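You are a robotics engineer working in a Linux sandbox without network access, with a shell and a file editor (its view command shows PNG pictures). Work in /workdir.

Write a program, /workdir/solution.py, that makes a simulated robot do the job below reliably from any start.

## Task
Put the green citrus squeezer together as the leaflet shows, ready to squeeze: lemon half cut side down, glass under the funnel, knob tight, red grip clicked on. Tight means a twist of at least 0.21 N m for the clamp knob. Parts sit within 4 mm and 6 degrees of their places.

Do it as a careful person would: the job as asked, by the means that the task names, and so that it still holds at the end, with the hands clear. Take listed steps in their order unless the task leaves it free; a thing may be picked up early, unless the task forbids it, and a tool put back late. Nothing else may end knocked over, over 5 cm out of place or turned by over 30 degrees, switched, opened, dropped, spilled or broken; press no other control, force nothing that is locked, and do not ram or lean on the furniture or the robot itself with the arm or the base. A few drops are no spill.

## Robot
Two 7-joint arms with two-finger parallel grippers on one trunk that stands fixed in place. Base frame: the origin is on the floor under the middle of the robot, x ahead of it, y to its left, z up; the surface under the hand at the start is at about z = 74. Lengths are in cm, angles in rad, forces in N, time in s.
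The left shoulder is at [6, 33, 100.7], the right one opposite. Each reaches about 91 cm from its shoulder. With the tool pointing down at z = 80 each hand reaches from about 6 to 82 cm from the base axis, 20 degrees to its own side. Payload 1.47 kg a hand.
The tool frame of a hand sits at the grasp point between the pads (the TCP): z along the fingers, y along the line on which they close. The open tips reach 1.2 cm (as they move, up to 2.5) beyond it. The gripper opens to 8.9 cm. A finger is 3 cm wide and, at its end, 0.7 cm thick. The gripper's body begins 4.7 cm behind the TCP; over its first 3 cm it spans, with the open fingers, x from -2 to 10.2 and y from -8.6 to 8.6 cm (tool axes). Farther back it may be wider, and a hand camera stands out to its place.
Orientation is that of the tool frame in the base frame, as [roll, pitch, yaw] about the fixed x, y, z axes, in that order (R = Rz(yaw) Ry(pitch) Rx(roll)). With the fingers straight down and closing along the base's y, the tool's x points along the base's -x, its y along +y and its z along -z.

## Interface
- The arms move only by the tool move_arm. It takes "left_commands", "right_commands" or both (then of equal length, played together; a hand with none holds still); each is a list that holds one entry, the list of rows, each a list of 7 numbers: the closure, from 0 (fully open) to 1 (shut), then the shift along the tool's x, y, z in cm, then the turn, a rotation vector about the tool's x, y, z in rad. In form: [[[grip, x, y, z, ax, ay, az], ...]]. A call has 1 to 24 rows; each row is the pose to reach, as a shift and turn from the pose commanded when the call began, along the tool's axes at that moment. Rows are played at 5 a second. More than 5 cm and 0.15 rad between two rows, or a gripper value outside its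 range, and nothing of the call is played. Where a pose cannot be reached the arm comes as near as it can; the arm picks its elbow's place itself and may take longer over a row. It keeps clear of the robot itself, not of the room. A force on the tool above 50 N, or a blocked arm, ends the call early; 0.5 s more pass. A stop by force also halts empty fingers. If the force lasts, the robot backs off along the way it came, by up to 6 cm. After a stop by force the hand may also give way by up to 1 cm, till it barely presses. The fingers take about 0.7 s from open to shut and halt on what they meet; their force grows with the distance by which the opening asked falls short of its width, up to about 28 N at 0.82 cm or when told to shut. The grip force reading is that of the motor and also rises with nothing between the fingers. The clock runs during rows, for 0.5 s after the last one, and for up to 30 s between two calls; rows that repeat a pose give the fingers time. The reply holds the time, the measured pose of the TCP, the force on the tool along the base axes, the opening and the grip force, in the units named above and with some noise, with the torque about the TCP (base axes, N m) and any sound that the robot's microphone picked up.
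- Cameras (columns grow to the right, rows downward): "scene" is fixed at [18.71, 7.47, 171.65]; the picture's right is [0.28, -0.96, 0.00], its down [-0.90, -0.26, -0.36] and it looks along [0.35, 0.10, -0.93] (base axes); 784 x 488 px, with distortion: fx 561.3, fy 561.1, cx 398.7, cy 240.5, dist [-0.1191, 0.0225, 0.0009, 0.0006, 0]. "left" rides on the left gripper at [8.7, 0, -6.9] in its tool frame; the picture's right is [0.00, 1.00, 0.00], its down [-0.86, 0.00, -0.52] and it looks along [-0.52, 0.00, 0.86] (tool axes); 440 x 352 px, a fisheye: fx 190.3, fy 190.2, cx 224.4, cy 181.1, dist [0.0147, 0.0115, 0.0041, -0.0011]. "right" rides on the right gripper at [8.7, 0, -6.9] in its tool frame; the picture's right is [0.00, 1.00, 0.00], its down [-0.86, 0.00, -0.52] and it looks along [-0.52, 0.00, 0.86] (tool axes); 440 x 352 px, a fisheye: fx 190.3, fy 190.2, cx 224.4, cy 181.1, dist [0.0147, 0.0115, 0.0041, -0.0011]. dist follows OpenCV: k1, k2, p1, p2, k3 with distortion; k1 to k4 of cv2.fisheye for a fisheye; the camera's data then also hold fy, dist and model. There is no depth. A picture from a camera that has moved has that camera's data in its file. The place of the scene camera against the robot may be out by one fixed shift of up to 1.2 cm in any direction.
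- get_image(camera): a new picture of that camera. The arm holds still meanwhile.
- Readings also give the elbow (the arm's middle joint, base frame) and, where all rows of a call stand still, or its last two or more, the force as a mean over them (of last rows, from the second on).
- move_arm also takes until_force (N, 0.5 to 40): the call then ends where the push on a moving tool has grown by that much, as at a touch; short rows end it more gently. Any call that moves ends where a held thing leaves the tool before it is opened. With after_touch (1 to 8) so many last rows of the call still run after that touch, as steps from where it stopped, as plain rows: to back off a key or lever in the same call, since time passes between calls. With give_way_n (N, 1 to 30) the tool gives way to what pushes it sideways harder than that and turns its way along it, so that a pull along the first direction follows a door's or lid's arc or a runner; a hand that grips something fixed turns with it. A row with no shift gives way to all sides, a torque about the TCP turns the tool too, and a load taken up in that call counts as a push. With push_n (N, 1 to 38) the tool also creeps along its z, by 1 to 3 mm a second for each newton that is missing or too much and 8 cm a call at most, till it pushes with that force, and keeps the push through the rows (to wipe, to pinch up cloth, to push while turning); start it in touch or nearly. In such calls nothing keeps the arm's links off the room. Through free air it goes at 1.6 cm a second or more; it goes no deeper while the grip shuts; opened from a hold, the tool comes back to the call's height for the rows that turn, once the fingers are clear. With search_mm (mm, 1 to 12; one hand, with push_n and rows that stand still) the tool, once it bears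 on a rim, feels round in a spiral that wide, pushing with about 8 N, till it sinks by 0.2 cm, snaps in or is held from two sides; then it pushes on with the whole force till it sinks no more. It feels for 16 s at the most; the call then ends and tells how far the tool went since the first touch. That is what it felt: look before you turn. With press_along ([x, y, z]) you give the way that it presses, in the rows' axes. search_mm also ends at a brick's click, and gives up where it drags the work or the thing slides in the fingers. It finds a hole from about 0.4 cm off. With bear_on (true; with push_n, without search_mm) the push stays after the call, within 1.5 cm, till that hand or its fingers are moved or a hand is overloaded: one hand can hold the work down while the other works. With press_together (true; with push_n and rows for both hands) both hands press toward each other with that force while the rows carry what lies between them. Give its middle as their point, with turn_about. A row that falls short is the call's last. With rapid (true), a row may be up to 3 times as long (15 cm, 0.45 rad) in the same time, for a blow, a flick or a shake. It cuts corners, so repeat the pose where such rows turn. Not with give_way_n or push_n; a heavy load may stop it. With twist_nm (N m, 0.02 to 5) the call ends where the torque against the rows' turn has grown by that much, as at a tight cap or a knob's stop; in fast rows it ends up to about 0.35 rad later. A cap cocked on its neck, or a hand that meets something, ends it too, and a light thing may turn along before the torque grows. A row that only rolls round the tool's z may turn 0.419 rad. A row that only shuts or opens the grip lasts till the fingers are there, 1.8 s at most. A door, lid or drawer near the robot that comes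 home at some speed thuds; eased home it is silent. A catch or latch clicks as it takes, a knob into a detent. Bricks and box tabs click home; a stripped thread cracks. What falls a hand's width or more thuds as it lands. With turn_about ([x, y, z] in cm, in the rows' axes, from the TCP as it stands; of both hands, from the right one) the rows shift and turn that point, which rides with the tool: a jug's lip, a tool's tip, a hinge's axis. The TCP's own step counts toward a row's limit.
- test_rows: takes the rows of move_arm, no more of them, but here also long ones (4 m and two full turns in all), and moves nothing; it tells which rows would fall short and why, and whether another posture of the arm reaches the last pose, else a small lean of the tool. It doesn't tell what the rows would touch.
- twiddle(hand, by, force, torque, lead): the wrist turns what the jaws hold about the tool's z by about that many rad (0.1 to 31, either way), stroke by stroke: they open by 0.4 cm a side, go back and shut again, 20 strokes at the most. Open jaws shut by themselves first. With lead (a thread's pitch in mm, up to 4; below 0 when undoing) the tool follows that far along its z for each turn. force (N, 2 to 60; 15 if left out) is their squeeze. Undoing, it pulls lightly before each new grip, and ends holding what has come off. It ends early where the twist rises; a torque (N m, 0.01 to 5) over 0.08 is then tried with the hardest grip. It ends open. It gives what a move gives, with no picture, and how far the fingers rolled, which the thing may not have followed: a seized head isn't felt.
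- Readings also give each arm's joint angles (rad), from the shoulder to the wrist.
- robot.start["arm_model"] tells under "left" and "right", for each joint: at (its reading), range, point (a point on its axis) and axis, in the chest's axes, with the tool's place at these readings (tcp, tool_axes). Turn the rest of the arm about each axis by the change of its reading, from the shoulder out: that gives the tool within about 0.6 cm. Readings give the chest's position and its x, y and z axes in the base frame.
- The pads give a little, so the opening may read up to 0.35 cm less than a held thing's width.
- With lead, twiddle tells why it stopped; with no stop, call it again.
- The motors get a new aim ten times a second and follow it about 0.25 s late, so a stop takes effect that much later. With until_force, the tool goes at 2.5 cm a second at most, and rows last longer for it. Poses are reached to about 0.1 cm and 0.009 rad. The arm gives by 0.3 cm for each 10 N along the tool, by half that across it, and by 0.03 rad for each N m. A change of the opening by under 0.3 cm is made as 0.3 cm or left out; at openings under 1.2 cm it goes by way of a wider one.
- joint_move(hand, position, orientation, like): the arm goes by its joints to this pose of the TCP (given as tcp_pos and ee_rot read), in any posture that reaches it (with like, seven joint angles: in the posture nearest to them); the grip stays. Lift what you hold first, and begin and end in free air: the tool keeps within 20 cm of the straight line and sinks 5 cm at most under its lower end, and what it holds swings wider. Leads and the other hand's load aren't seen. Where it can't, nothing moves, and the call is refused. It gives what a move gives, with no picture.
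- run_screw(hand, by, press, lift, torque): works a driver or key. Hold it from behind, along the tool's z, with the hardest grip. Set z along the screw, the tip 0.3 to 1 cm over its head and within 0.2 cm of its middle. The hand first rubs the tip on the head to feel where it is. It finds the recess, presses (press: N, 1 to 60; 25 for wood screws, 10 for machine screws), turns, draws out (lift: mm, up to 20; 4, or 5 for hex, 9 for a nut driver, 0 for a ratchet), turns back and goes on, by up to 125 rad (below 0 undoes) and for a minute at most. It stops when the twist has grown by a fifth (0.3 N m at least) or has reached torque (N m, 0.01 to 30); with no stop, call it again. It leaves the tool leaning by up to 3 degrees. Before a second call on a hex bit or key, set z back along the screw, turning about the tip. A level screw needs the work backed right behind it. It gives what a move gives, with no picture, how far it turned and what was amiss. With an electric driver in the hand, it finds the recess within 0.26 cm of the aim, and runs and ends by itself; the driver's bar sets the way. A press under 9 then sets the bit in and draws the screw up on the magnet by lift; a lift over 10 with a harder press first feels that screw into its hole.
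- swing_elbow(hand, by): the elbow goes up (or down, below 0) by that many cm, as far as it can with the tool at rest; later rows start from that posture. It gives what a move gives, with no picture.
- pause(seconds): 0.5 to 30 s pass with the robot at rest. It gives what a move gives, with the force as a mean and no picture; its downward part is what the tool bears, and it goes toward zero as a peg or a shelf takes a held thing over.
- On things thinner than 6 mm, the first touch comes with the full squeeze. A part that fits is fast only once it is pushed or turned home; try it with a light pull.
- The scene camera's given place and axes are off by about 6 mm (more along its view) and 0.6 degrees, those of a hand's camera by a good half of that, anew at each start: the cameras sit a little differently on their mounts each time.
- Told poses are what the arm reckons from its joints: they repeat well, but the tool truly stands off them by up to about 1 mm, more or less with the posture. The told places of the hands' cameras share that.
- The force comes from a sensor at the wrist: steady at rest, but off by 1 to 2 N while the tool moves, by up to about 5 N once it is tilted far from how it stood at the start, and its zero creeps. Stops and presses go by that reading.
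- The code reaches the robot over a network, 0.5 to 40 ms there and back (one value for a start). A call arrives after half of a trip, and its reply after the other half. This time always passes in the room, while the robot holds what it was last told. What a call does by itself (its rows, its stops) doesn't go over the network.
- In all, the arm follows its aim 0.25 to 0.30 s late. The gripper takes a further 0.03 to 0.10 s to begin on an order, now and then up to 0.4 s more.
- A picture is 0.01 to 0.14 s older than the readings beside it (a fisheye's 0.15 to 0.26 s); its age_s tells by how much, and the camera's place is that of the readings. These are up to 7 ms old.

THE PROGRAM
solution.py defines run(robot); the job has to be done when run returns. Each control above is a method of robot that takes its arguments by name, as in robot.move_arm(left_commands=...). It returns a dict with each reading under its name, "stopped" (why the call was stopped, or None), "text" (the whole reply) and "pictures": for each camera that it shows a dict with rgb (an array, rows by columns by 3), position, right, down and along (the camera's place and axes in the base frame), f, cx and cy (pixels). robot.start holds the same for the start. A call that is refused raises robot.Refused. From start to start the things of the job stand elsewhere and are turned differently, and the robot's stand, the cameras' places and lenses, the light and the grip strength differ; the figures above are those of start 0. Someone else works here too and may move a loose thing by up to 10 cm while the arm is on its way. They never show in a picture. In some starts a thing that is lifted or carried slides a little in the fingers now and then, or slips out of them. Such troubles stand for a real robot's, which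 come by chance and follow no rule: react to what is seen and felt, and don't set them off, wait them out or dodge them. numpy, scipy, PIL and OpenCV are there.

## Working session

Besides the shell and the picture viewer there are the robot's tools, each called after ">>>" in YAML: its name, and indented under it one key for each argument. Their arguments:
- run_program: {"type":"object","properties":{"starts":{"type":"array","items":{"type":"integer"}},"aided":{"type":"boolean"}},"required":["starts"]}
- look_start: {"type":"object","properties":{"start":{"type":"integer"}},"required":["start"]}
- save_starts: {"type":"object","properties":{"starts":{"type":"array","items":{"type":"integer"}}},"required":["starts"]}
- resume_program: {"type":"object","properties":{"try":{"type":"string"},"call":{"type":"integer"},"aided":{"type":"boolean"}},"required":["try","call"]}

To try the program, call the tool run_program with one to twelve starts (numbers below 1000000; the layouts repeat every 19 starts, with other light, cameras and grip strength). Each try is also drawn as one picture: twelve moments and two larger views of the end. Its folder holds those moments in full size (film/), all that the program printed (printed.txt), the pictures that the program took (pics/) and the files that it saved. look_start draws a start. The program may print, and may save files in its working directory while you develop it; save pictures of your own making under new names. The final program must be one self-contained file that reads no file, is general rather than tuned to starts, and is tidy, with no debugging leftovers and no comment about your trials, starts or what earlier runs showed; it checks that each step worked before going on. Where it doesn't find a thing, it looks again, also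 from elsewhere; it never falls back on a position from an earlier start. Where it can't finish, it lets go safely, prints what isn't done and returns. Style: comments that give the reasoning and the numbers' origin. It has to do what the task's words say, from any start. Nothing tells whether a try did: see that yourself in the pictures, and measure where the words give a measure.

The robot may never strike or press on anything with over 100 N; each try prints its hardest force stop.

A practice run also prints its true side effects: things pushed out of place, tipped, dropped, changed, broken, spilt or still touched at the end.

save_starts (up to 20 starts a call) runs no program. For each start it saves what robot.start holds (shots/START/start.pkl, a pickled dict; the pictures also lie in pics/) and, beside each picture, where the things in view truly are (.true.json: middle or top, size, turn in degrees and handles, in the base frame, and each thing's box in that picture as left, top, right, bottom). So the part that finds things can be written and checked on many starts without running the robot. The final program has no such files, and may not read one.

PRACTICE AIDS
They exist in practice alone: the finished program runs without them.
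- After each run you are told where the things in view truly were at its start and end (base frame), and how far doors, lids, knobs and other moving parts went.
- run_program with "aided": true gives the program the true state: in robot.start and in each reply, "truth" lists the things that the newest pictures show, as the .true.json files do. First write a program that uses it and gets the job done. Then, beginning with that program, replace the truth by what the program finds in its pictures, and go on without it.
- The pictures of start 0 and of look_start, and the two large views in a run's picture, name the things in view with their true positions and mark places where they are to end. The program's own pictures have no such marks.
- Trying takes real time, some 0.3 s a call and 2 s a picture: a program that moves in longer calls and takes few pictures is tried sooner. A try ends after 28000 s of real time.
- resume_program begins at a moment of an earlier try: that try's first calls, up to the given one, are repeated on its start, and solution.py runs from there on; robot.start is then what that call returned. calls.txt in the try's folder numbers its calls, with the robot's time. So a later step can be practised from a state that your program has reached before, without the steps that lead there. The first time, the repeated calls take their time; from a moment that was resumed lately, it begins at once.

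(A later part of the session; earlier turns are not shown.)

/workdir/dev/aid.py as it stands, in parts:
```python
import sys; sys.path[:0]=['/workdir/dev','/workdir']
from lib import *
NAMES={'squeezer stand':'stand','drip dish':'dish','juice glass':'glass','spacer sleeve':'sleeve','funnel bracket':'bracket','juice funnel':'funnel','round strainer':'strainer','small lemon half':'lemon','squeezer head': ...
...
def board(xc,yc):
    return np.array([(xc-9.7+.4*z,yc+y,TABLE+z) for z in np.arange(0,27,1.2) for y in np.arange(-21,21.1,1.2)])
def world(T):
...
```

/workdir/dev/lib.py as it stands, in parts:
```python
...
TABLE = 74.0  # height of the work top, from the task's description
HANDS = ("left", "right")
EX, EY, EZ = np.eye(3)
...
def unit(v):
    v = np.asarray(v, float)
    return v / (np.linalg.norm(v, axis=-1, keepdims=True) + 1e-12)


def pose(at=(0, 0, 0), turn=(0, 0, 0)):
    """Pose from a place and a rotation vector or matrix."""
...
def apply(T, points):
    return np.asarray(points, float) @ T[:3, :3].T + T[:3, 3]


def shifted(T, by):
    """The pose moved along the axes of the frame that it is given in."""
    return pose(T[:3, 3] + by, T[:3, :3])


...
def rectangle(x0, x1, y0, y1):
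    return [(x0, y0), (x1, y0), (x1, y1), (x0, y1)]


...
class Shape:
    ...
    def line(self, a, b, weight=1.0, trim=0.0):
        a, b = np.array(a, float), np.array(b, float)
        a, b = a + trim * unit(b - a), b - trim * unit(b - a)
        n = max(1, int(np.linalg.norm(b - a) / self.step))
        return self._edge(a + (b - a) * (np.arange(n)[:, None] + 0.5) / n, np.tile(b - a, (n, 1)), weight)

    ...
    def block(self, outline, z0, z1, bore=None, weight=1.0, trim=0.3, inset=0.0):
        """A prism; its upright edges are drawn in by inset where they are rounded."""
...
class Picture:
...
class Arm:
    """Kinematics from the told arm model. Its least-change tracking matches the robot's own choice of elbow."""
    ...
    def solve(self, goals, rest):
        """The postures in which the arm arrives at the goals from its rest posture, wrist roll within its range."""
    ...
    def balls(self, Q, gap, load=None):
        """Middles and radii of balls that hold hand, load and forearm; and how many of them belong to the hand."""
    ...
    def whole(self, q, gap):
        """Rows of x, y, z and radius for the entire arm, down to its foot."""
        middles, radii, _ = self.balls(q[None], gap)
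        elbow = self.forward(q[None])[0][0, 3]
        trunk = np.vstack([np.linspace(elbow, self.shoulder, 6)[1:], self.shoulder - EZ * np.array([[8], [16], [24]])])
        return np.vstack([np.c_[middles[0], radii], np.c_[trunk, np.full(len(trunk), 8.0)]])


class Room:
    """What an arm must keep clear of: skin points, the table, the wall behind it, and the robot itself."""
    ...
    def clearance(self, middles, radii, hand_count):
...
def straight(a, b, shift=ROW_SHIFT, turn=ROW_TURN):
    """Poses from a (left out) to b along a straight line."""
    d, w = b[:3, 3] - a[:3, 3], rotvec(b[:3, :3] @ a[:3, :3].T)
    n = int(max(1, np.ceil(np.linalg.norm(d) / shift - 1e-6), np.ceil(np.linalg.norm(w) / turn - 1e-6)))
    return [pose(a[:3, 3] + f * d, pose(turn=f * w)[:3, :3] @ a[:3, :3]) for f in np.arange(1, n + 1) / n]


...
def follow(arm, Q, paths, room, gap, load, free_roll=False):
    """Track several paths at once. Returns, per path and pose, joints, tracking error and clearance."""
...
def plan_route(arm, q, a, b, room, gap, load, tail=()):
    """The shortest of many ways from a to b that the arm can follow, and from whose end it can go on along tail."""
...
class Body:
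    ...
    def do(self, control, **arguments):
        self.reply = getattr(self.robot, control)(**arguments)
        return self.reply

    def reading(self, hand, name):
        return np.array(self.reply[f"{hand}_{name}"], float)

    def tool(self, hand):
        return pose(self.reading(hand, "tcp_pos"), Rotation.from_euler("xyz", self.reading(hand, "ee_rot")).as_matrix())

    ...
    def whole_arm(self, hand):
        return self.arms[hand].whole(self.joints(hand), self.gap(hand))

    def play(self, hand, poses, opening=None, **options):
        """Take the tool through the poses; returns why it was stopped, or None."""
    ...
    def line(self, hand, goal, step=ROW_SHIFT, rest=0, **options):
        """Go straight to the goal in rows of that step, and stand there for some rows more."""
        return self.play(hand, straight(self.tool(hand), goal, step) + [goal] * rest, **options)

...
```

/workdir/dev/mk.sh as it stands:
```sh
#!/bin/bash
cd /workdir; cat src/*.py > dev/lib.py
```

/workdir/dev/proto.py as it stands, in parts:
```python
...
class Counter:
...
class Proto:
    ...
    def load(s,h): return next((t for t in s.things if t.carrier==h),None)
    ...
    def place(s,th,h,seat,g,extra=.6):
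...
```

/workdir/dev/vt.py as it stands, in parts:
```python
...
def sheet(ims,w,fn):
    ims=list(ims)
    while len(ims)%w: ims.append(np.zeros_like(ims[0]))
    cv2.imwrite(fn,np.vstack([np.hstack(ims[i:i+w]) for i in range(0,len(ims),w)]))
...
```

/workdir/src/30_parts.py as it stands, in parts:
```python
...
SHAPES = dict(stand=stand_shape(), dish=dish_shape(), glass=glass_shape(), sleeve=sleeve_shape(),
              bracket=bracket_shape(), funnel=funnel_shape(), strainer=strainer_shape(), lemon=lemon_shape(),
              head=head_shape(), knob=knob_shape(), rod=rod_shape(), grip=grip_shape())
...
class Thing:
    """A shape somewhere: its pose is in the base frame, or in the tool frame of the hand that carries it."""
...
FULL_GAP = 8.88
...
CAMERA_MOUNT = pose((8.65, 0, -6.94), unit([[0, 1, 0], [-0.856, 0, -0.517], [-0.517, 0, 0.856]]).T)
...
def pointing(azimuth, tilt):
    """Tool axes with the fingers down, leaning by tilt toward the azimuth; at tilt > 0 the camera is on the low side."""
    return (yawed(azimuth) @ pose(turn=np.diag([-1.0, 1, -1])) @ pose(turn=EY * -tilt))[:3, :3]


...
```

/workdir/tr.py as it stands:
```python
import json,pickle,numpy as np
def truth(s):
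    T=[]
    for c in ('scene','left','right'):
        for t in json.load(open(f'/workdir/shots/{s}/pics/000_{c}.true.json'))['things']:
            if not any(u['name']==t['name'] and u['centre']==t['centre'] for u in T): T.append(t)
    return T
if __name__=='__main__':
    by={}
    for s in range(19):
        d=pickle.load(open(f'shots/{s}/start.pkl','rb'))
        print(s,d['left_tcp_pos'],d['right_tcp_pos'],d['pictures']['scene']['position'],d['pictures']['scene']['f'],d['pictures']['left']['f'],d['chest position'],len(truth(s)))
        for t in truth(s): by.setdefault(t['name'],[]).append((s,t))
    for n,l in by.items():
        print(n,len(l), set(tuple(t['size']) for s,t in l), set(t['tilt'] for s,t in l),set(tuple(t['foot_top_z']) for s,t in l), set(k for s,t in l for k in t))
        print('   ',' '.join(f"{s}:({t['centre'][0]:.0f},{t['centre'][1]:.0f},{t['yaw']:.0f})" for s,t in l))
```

View /workdir/v/a.png

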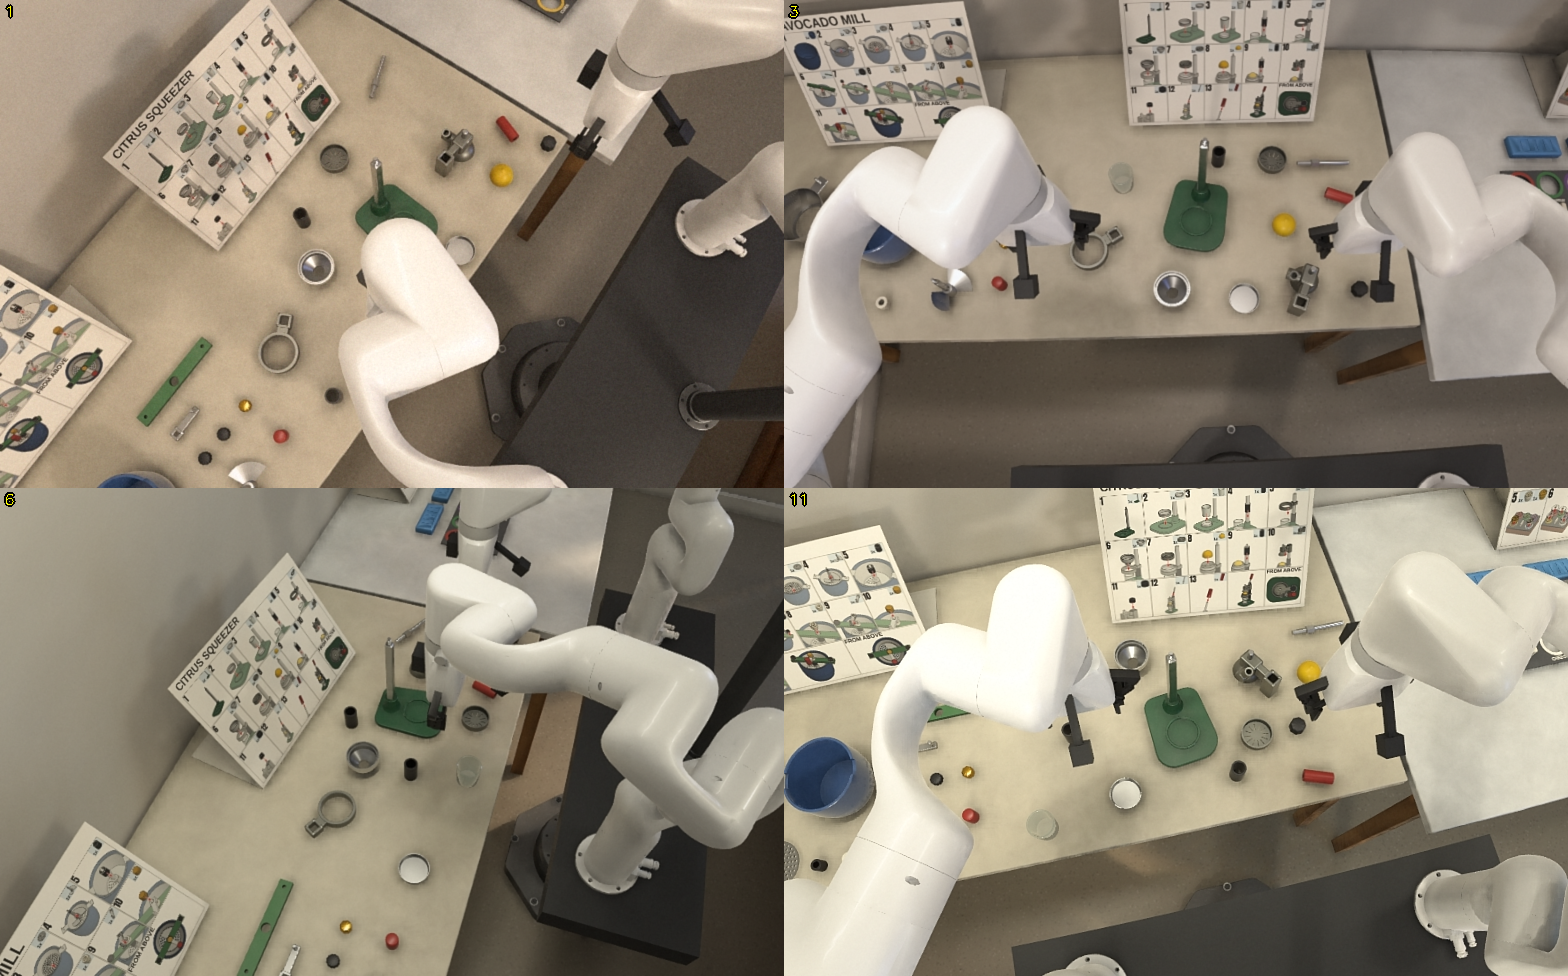

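```bash
cd /workdir; python - <<'E'
import sys; sys.path.insert(0,'dev')
from aid import *
from tr import truth
from collections import Counter
print(Counter((t['name'],t['yaw']) for s in range(19) for t in truth(s) if 'leaflet' in t['name']))
for s in range(19):
    print(s,[(t['name'][:4],t['centre'][:2]) for t in truth(s) if 'leaflet' in t['name']], [(t['name'],t['centre'][:2]) for t in truth(s) if t['name'] not in NAMES and 'leaflet' not in t['name']])
print({t['name']:(t['size'],t['foot_top_z']) for s in range(19) for t in truth(s)})
st=pickle.load(open('shots/0/start.pkl','rb'))
for h,sg in zip(HANDS,(1,-1)):
    a=Arm(st,h); print(h,a.shoulder,a.low,a.high)
    rest=np.array([0,-.26,0,2.04,0,1.35,0])
    for az in (-2,-1,0,1,2,3):
        print(az,a.solve(pose((36,50*sg,108),pointing(az,0))[None],rest))
E
```

```text
Counter()
0 [] []
1 [] [('crank knob', [51.2, 50.5]), ('crown nut', [60.2, 50.5])]
2 [] []
3 [] [('crank knob', [51.2, 50.5]), ('crown nut', [60.2, 50.5]), ('mill paddle', [50.2, 61.0])]
4 [] []
5 [] [('crown nut', [50.2, 45.5]), ('crank knob', [41.2, 45.5]), ('thumb nut', [50.2, 52.0])]
6 [] [('crank knob', [41.2, 60.5])]
7 [] []
8 [] [('crank knob', [46.2, 45.5]), ('crown nut', [55.2, 45.5])]
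9 [] [('crank knob', [41.2, 40.5]), ('crown nut', [50.2, 40.5])]
10 [] [('crank knob', [41.2, 45.5]), ('crown nut', [50.2, 45.5]), ('thumb nut', [50.2, 52.0])]
11 [] [('crank knob', [41.2, 50.5]), ('crown nut', [50.2, 50.5])]
12 [] [('crank knob', [46.2, 45.5]), ('crown nut', [55.2, 45.5])]
13 [] []
14 [] []
15 [] []
16 [] [('crank knob', [46.2, 55.5])]
17 [] []
18 [] [('crank knob', [51.2, 50.5])]
{'squeezer stand': ([12.7, 15.4, 23.7], [74.0, 97.7]), 'drip dish': ([6.0, 6.0, 1.4], [74.0, 75.4]), 'juice glass': ([5.2, 5.1, 5.6], [74.0, 79.6]), 'spacer sleeve': ([2.9, 2.9, 4.8], [74.0, 78.8]), 'funnel bracket': ([7.8, 11.5, 1.8], [74.0, 75.8]), 'juice funnel': ([7.0, 7.0, 4.4], [74.0, 78.4]), 'round strainer': ([6.2, 6.2, 1.7], [74.0, 75.7]), 'small lemon half': ([5.0, 5.0, 3.3], [74.0, 77.3]), 'squeezer head': ([7.0, 10.5, 8.2], [74.0, 82.2]), 'lever rod': ([1.5, 1.7, 11.8], [73.8, 75.7]), 'clamp knob': ([3.2, 3.2, 2.0], [74.0, 76.0]), 'lever grip': ([2.4, 2.4, 5.8], [74.0, 76.4]), 'crank knob': ([2.4, 2.4, 3.2], [74.0, 77.2]), 'crown nut': ([2.3, 2.3, 1.6], [74.0, 75.6]), 'mill paddle': ([8.8, 8.7, 9.4], [74.0, 83.4]), 'thumb nut': ([2.5, 2.5, 1.2], [74.0, 75.2])}
left [  5.98  33.01 100.7 ] [-3.054 -2.025 -3.054 -0.052 -3.054 -1.658 -3.054] [3.054 2.059 3.054 3.159 3.054 3.107 3.054]
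-2 (array([[-0.156, -0.473, -0.275,  2.148, -0.125,  1.453,  0.754]]), array([0.]))
-1 (array([[-0.156, -0.474, -0.276,  2.148, -0.125,  1.453,  1.754]]), array([0.]))
0 (array([[-0.156, -0.474, -0.275,  2.148, -0.125,  1.453,  2.754]]), array([0.]))
1 (array([[-0.156, -0.474, -0.275,  2.148, -0.125,  1.453, -2.529]]), array([0.]))
2 (array([[-0.156, -0.474, -0.275,  2.148, -0.125,  1.453, -1.529]]), array([0.]))
3 (array([[-0.156, -0.473, -0.275,  2.148, -0.125,  1.453, -0.529]]), array([0.]))
right [  5.98 -32.99 100.7 ] [-3.054 -2.025 -3.054 -0.052 -3.054 -1.658 -3.054] [3.054 2.059 3.054 3.159 3.054 3.107 3.054]
-2 (array([[-0.156, -0.473, -0.275,  2.148, -0.125,  1.453, -1.529]]), array([0.]))
-1 (array([[-0.156, -0.473, -0.275,  2.148, -0.125,  1.453, -2.529]]), array([0.]))
0 (array([[-0.156, -0.473, -0.276,  2.148, -0.125,  1.453,  2.754]]), array([0.]))
1 (array([[-0.156, -0.473, -0.276,  2.148, -0.125,  1.453,  1.754]]), array([0.]))
2 (array([[-0.156, -0.473, -0.276,  2.148, -0.125,  1.453,  0.754]]), array([0.]))
3 (array([[-0.156, -0.473, -0.276,  2.148, -0.125,  1.453, -0.246]]), array([0.]))
```

```bash
cd /workdir; cat > src/80_mover.py <<'E'


# ---------------------------------------------------------------- getting about

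class Stuck(Exception):
    """A step can't be done as things are."""


def other(hand):
    return HANDS[hand == "left"]


def side(hand):
    return 1 if hand == "left" else -1


def view_pose(target, distance, azimuth, tilt):
    """The tool pose whose camera sees the target 9 degrees above the picture's middle, clear of the fingers."""
    R = pointing(azimuth, tilt)
    along = R @ CAMERA_MOUNT[:3, :3] @ unit([0, -0.16, 1])
    return pose(target - along * distance - R @ CAMERA_MOUNT[:3, 3], R)


REST = np.array([0, -0.26, 0, 2.04, 0, 1.35, 0])  # elbow up, fingers down: the arms' posture at the start
CLEAR_HEIGHT = TABLE + 30  # a TCP this high passes over stand and leaflet


class Mover(Body):
    """Moves the hands round what is known to stand on the table."""

    def __init__(self, robot):
        super().__init__(robot)
        self.things = []
        self.wall = 92.0  # the nearest that the room's wall is taken to be until the leaflet has been found
        self.parks = {h: [pose((36, 50 * side(h), TABLE + 34), pointing(a * side(h), 0)) for a in (-1, 2, -2, 3)]
                      for h in HANDS}
        self.rest = {h: self.arms[h].solve(self.parks[h][0][None], REST)[0][0] for h in HANDS}

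    def load(self, hand):
        return next((t for t in self.things if t.carrier == hand), None)

    def room(self, hand, without=None, parked=False):
        """The obstacles for one arm, with the other one where it is or where it parks."""
        points = [apply(t.pose, t.shape.skin) for t in self.things if t is not without and t.carrier is None]
        arm = self.arms[other(hand)].whole(self.rest[other(hand)], 8) if parked else self.whole_arm(other(hand))
        return Room(np.vstack([np.zeros((1, 3))] + points), self.wall, arm, self.arms[hand].shoulder)

    def route_to(self, hand, goal, tail, room, gap):
        return plan_route(self.arms[hand], self.joints(hand), self.tool(hand), goal, room, gap, self.load(hand), tail)

    def drive(self, hand, path, room, opening=None, rest=0):
        """Play a planned path, at half speed where the hand is near a thing or low enough to meet an unseen one."""
        arm, gap, load = self.arms[hand], self.gap(hand), self.load(hand)
        joints, _, clear = follow(arm, self.joints(hand)[None], [path], room, gap, load)
        middles, radii, _ = arm.balls(joints[0], gap, load)
        slow = (clear[0] < 2.5) | ((middles[..., 2] - radii).min(1) < TABLE + 10)
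        rows = [T for a, b, gently in zip([self.tool(hand)] + path, path, slow)
                for T in straight(a, b, 1.6 if gently else 4, 0.08 if gently else 0.14)]
        return self.play(hand, rows + rows[-1:] * rest, opening)

    def travel(self, hand, goals, tail=lambda goal: (), opening=None, rest=2):
        """Go to the first of the goals to which a way is found, if need be by way of the parking place."""
        gap = max(self.gap(hand), opening or 0)
        for detour in (False, True):
            if detour:
                self.park(hand, afresh=True)
            room = self.room(hand)
            for goal in goals:
                path = self.route_to(hand, goal, tail(goal), room, gap)
                if path is not None:
                    if self.drive(hand, path, room, opening, rest):
                        self.give_way(hand)
                        raise Stuck(f"the {hand} hand met something on its way")
                    return goal
        raise Stuck(f"no way for the {hand} hand")

    def give_way(self, hand):
        """After an unforeseen touch: 3 cm along the push, and upward."""
        force = self.reading(hand, "contact_force")
        self.line(hand, shifted(self.tool(hand), 2 * unit(force) * (np.linalg.norm(force) > 4) + EZ), 0.8)

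    def park(self, hand, afresh=False):
        """Take a hand out of the other's way; afresh also undoes what the elbow has drifted."""
        if np.linalg.norm(self.tool(hand)[:3, 3] - self.parks[hand][0][:3, 3]) > 1:
            room = self.room(hand)
            paths = (self.route_to(hand, goal, (), room, self.gap(hand)) for goal in self.parks[hand])
            path = next((p for p in paths if p is not None), None)
            if path is None or self.drive(hand, path, room):
                raise Stuck(f"the {hand} hand can't leave the table")
        drift = np.abs(self.joints(hand) - self.rest[hand])[:6].max()
        if drift > (0.3 if afresh else 0.7):
            goal = self.parks[hand][0]
            try:
                self.do("joint_move", hand=hand, position=goal[:3, 3].tolist(), like=self.rest[hand].tolist(),
                        orientation=Rotation.from_matrix(goal[:3, :3]).as_euler("xyz").tolist())
            except self.robot.Refused:
                pass  # the posture that the arm has will do

    def radial(self, hand, point):
        x, y = np.asarray(point)[:2] - self.arms[hand].shoulder[:2]
        return np.arctan2(y, x)

    def views(self, hand, target, distance, azimuth, tilt, margin=2.0):
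        """Poses for a look at the target that the arm can take, the nearest to the wished one first."""
        arm, room = self.arms[hand], self.room(hand, parked=True)
        options = np.array(list(product((0, 4, 9), np.arange(-6, 7) * 0.25, (0, -0.2, 0.2, -0.4, 0.4))))
        poses = np.array([view_pose(target, distance + d, azimuth + a, tilt + t) for d, a, t in options])
        Q, error = arm.solve(poses, self.rest[hand])
        cost = np.abs(options) @ (0.15, 1.5, 2) + 2 * (1 - np.minimum(arm.room(Q) / 0.5, 1)) ** 2
        fit = np.flatnonzero((error < 0.1) & (arm.room(Q) > 0.15))
        if len(fit):
            fit = fit[room.clearance(*arm.balls(Q[fit], FULL_GAP, self.load(hand))) > margin]
        return list(poses[fit[np.argsort(cost[fit])][:4]])

    def look(self, hand, target, distance, azimuth, tilt, margin=2.0):
        """A picture of the target from about there, in a list; none where the arm can't get there."""
        goals = self.views(hand, target, distance, azimuth, tilt, margin)
        if not goals:
            return []
        self.park(other(hand))
        try:
            self.travel(hand, goals)
        except Stuck:
            return []
        return [self.snap(hand)]
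E
cat >> src/30_parts.py <<'E'
E
dev/mk.sh; cat > dev/rec.py <<'E'
from aid import *
class Counter:
    def __init__(s,r,n=0): s.r=r; s.n=n; s.start=r.start; s.Refused=r.Refused; s.truth=r.start.get('truth'); s.real=0
    def __getattr__(s,k):
        f=getattr(s.r,k)
        def g(**a):
            s.n+=1; t=time.time(); x=f(**a); s.real+=time.time()-t
            if 'truth' in x and k=='get_image': s.truth=x['truth']
            return x
        return g
def entry(b,p,tag=''):
    return dict(tag=tag,cam=p.camera.name,pic=p.data,read={k:v for k,v in b.reply.items() if k not in('pictures','arm_model','text','truth')},truth=b.robot.truth,things=[(t.kind,t.pose.copy(),t.carrier) for t in b.things if t.kind in SHAPES])
E
cat > solution.py <<'E'
import sys; sys.path.insert(0,'/workdir/dev')
from rec import *
class M(Mover):
    tag=''
    def snap(s,n):
        p=super().snap(n); s.log.append(entry(s,p,s.tag)); return p
def run(robot):
    t0=time.time(); m=M(Counter(robot)); m.log=[]
    try:
        for h in HANDS: m.line(h,pose(np.r_[m.tool(h)[:2,3],max(m.tool(h)[2,3],108)],m.tool(h)[:3,:3]))
        for h in HANDS: m.park(h,True)
        m.tag='scene'; m.snap('scene'); T=list(m.robot.truth)
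        cover=Shape(1,3).block(rectangle(30,100,-50,70),0,25,weight=0); m.things=[Thing('cover',pose((0,0,74)),shape=cover)]
        m.tag='high'
        for h in HANDS:
            for tg,a in (((52,32),-.7),((56,6),-1.0)):
                tg=np.array([tg[0],tg[1]*side(h),74.]); m.look(h,tg,41,m.radial(h,tg)+a*side(h),0); T+=m.robot.truth
        U=[]
        for t in T:
            if not any(u['name']==t['name'] and np.linalg.norm(np.subtract(u['centre'],t['centre']))<1 for u in U): U.append(t)
        things,pts,wall=world(U); lf=[t for t in U if 'citrus' in t['name']]; print('leaflet',lf and lf[0]['centre'],len(things))
        if not lf: pts=np.vstack([pts]+[board(84,y) for y in (-20,20)])
        pts=np.vstack([pts,board(wall-9.7-4,65)])
        o=Shape(); o.skin=pts; m.things=things+[Thing('other',np.eye(4),shape=o)]; m.wall=wall
        st=next(t for t in things if t.kind=='stand'); tg=apply(st.pose,(2.5,0,9))
        spots=np.array([t.middle for t in things if t is not st])
        for h in HANDS[::-1]:
            m.tag='stand'
            for a,tilt,d in ((-1.5,0,25),(-.5,.5,24),(.5,.1,26),(1.5,.5,24)):
                if not m.look(h,tg,d,m.radial(h,tg)+a*side(h),tilt,2.5): print('no view',h,a)
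            m.tag='spots'
            mine=spots[(spots[:,1]>5)==(h=='left')]
            while len(mine):
                near=np.linalg.norm(mine[:,None,:2]-mine[:,:2],axis=2)<15; g=near[near.sum(1).argmax()]
                c=(mine[g].min(0)+mine[g].max(0))/2; c[2]=75; mine=mine[~g]
                for a in (.5,1.8):
                    if not m.look(h,c,23,m.radial(h,c)+a*side(h),0): print('no view',h,c,a)
        print('pics',len(m.log),'clock',m.reply['clock'],'calls',m.robot.n,'real',round(m.robot.real),'all',round(time.time()-t0))
    finally:
        pickle.dump(dict(log=m.log,start={k:v for k,v in robot.start.items() if k!='pictures'}),open('log.pkl','wb'))
E
```

```text
(no output)
```

>>> run_program:
  starts: [0,1]
  aided: true

```text
start 0: the program ran to its end; ended at 123 s after 59 calls; force stops 0; side effects: none; picture: runs/021_start0/film.png
truly, at the start (base frame, cm): squeezer stand middle [57.6, 10.0, 85.8], turned -87.0 degrees; drip dish middle [40.8, 22.4, 74.7], turned 119.0 degrees; juice glass middle [38.8, 44.5, 76.8], turned 64.0 degrees; spacer sleeve middle [66.4, 32.8, 76.4], turned 38.0 degrees; spacer sleeve middle [49.8, 21.1, 76.4], turned -106.0 degrees; funnel bracket middle [52.4, 47.2, 74.9], turned 87.0 degrees; juice funnel middle [57.9, 34.1, 76.2], turned -44.0 degrees; round strainer middle [36.4, -17.1, 74.8], turned 117.0 degrees; small lemon half middle [45.3, -11.2, 75.7], turned 104.0 degrees; squeezer head middle [53.2, -2.5, 78.1], turned -95.0 degrees; lever rod middle [60.6, -15.5, 74.7], turned 69.0 degrees; clamp knob middle [40.6, 2.9, 75.0], turned 63.0 degrees; lever grip middle [66.3, -5.0, 75.2], turned 137.0 degrees
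truly, at the end (base frame, cm): squeezer stand middle [57.6, 10.0, 85.8], turned -87.0 degrees; drip dish middle [40.8, 22.4, 74.7], turned 119.0 degrees; juice glass middle [38.8, 44.5, 76.8], turned 64.0 degrees; spacer sleeve middle [66.4, 32.8, 76.4], turned 38.0 degrees; spacer sleeve middle [49.8, 21.1, 76.4], turned -106.0 degrees; funnel bracket middle [52.4, 47.2, 74.9], turned 87.0 degrees; juice funnel middle [57.9, 34.1, 76.2], turned -44.0 degrees; round strainer middle [36.4, -17.1, 74.8], turned 117.0 degrees; small lemon half middle [45.3, -11.2, 75.7], turned 104.0 degrees; squeezer head middle [53.2, -2.5, 78.1], turned -95.0 degrees; lever rod middle [60.6, -15.5, 74.7], turned 69.0 degrees; clamp knob middle [40.6, 2.9, 75.0], turned 63.0 degrees; lever grip middle [66.3, -5.0, 75.2], turned 137.0 degrees; citrus squeezer leaflet middle [85.2, 17.1, 87.3], turned -90.0 degrees; crown nut middle [50.2, 60.5, 74.8], turned -90.0 degrees; mill bridge middle [64.2, 65.5, 74.5], turned -90.0 degrees
leaflet [85.2, 17.1, 87.3] 13
pics 23 clock 123.4 calls 59 real 108 all 111

start 1: the program ran to its end; ended at 144 s after 64 calls; force stops 0; side effects: none; picture: runs/021_start1/film.png
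truly, at the start (base frame, cm): squeezer stand middle [58.6, 4.5, 85.8], turned -97.0 degrees; drip dish middle [44.9, 1.8, 74.7], turned 105.0 degrees; juice glass middle [49.8, 27.3, 76.8], turned -48.0 degrees; spacer sleeve middle [47.7, 38.9, 76.4], turned 107.0 degrees; spacer sleeve middle [74.4, 15.4, 76.4], turned 47.0 degrees; funnel bracket middle [62.2, 37.4, 74.9], turned -151.0 degrees; juice funnel middle [65.2, 21.9, 76.2], turned 64.0 degrees; round strainer middle [78.0, 0.6, 74.8], turned -25.0 degrees; small lemon half middle [47.2, -17.1, 75.7], turned 7.0 degrees; squeezer head middle [58.3, -15.1, 78.1], turned -4.0 degrees; lever rod middle [83.1, -21.3, 74.7], turned 113.0 degrees; clamp knob middle [43.0, -29.4, 75.0], turned -56.0 degrees; lever grip middle [52.1, -26.9, 75.2], turned -85.0 degrees; crank knob middle [51.2, 50.5, 75.6], turned -90.0 degrees; crown nut middle [60.2, 50.5, 74.8], turned -90.0 degrees
truly, at the end (base frame, cm): squeezer stand middle [58.6, 4.5, 85.8], turned -97.0 degrees; drip dish middle [44.9, 1.8, 74.7], turned 105.0 degrees; juice glass middle [49.8, 27.3, 76.8], turned -48.0 degrees; spacer sleeve middle [47.7, 38.9, 76.4], turned 107.0 degrees; spacer sleeve middle [74.4, 15.4, 76.4], turned 47.0 degrees; funnel bracket middle [62.2, 37.4, 74.9], turned -151.0 degrees; juice funnel middle [65.2, 21.9, 76.2], turned 64.0 degrees; round strainer middle [78.0, 0.6, 74.8], turned -25.0 degrees; small lemon half middle [47.2, -17.1, 75.7], turned 7.0 degrees; squeezer head middle [58.3, -15.1, 78.1], turned -4.0 degrees; lever rod middle [83.1, -21.3, 74.7], turned 113.0 degrees; clamp knob middle [43.0, -29.4, 75.0], turned -56.0 degrees; lever grip middle [52.1, -26.9, 75.2], turned -85.0 degrees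; citrus squeezer leaflet middle [94.8, 10.1, 87.3], turned -88.0 degrees; crown nut middle [60.2, 50.5, 74.8], turned -90.0 degrees; crank knob middle [51.2, 50.5, 75.6], turned -90.0 degrees
leaflet [94.8, 10.1, 87.3] 13
pics 25 clock 144.0 calls 64 real 121 all 125
```

```bash
cd /workdir; cat >> dev/rec.py <<'E'
def load(run):
    d=pickle.load(open(f'/workdir/runs/{run}/log.pkl','rb'))
    class R: start=d['start']
    b=Mover(R); P=[]
    for e in d['log']:
        b.reply=e['read']
        p=Picture(e['pic'],b.cameras[e['cam']],{h:b.tool(h) for h in HANDS},{h:b.gap(h) for h in HANDS},{h:b.whole_arm(h) for h in HANDS})
        p.tag=e['tag']; p.truth=e['truth']; p.read=e['read']; p.things=[Thing(*t) for t in e['things']]; p.extra=e.get('extra'); P.append(p)
    b.truth=[]
    for t in [t for p in P for t in p.truth or []]:
        if not any(u['name']==t['name'] and np.linalg.norm(np.subtract(u['centre'],t['centre']))<1 for u in b.truth): b.truth.append(t)
    return b,P
E
cat > dev/u2.py <<'E'
from rec import *
b,P=load(sys.argv[1]); sel=eval(sys.argv[2]) if len(sys.argv)>2 else range(len(P)); w=int(sys.argv[3]) if len(sys.argv)>3 else 4
k=1600//w
sheet([lab(cv2.resize(np.ascontiguousarray(P[i].rgb[...,::-1]),(k,k*4//5),interpolation=cv2.INTER_AREA if k<440 else cv2.INTER_CUBIC),f'{i} {P[i].tag} {P[i].camera.name}') for i in sel],w,'/workdir/v/a.png')
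E
cd dev; python u2.py 021_start1 'range(16)'
```

```text
(no output)
```

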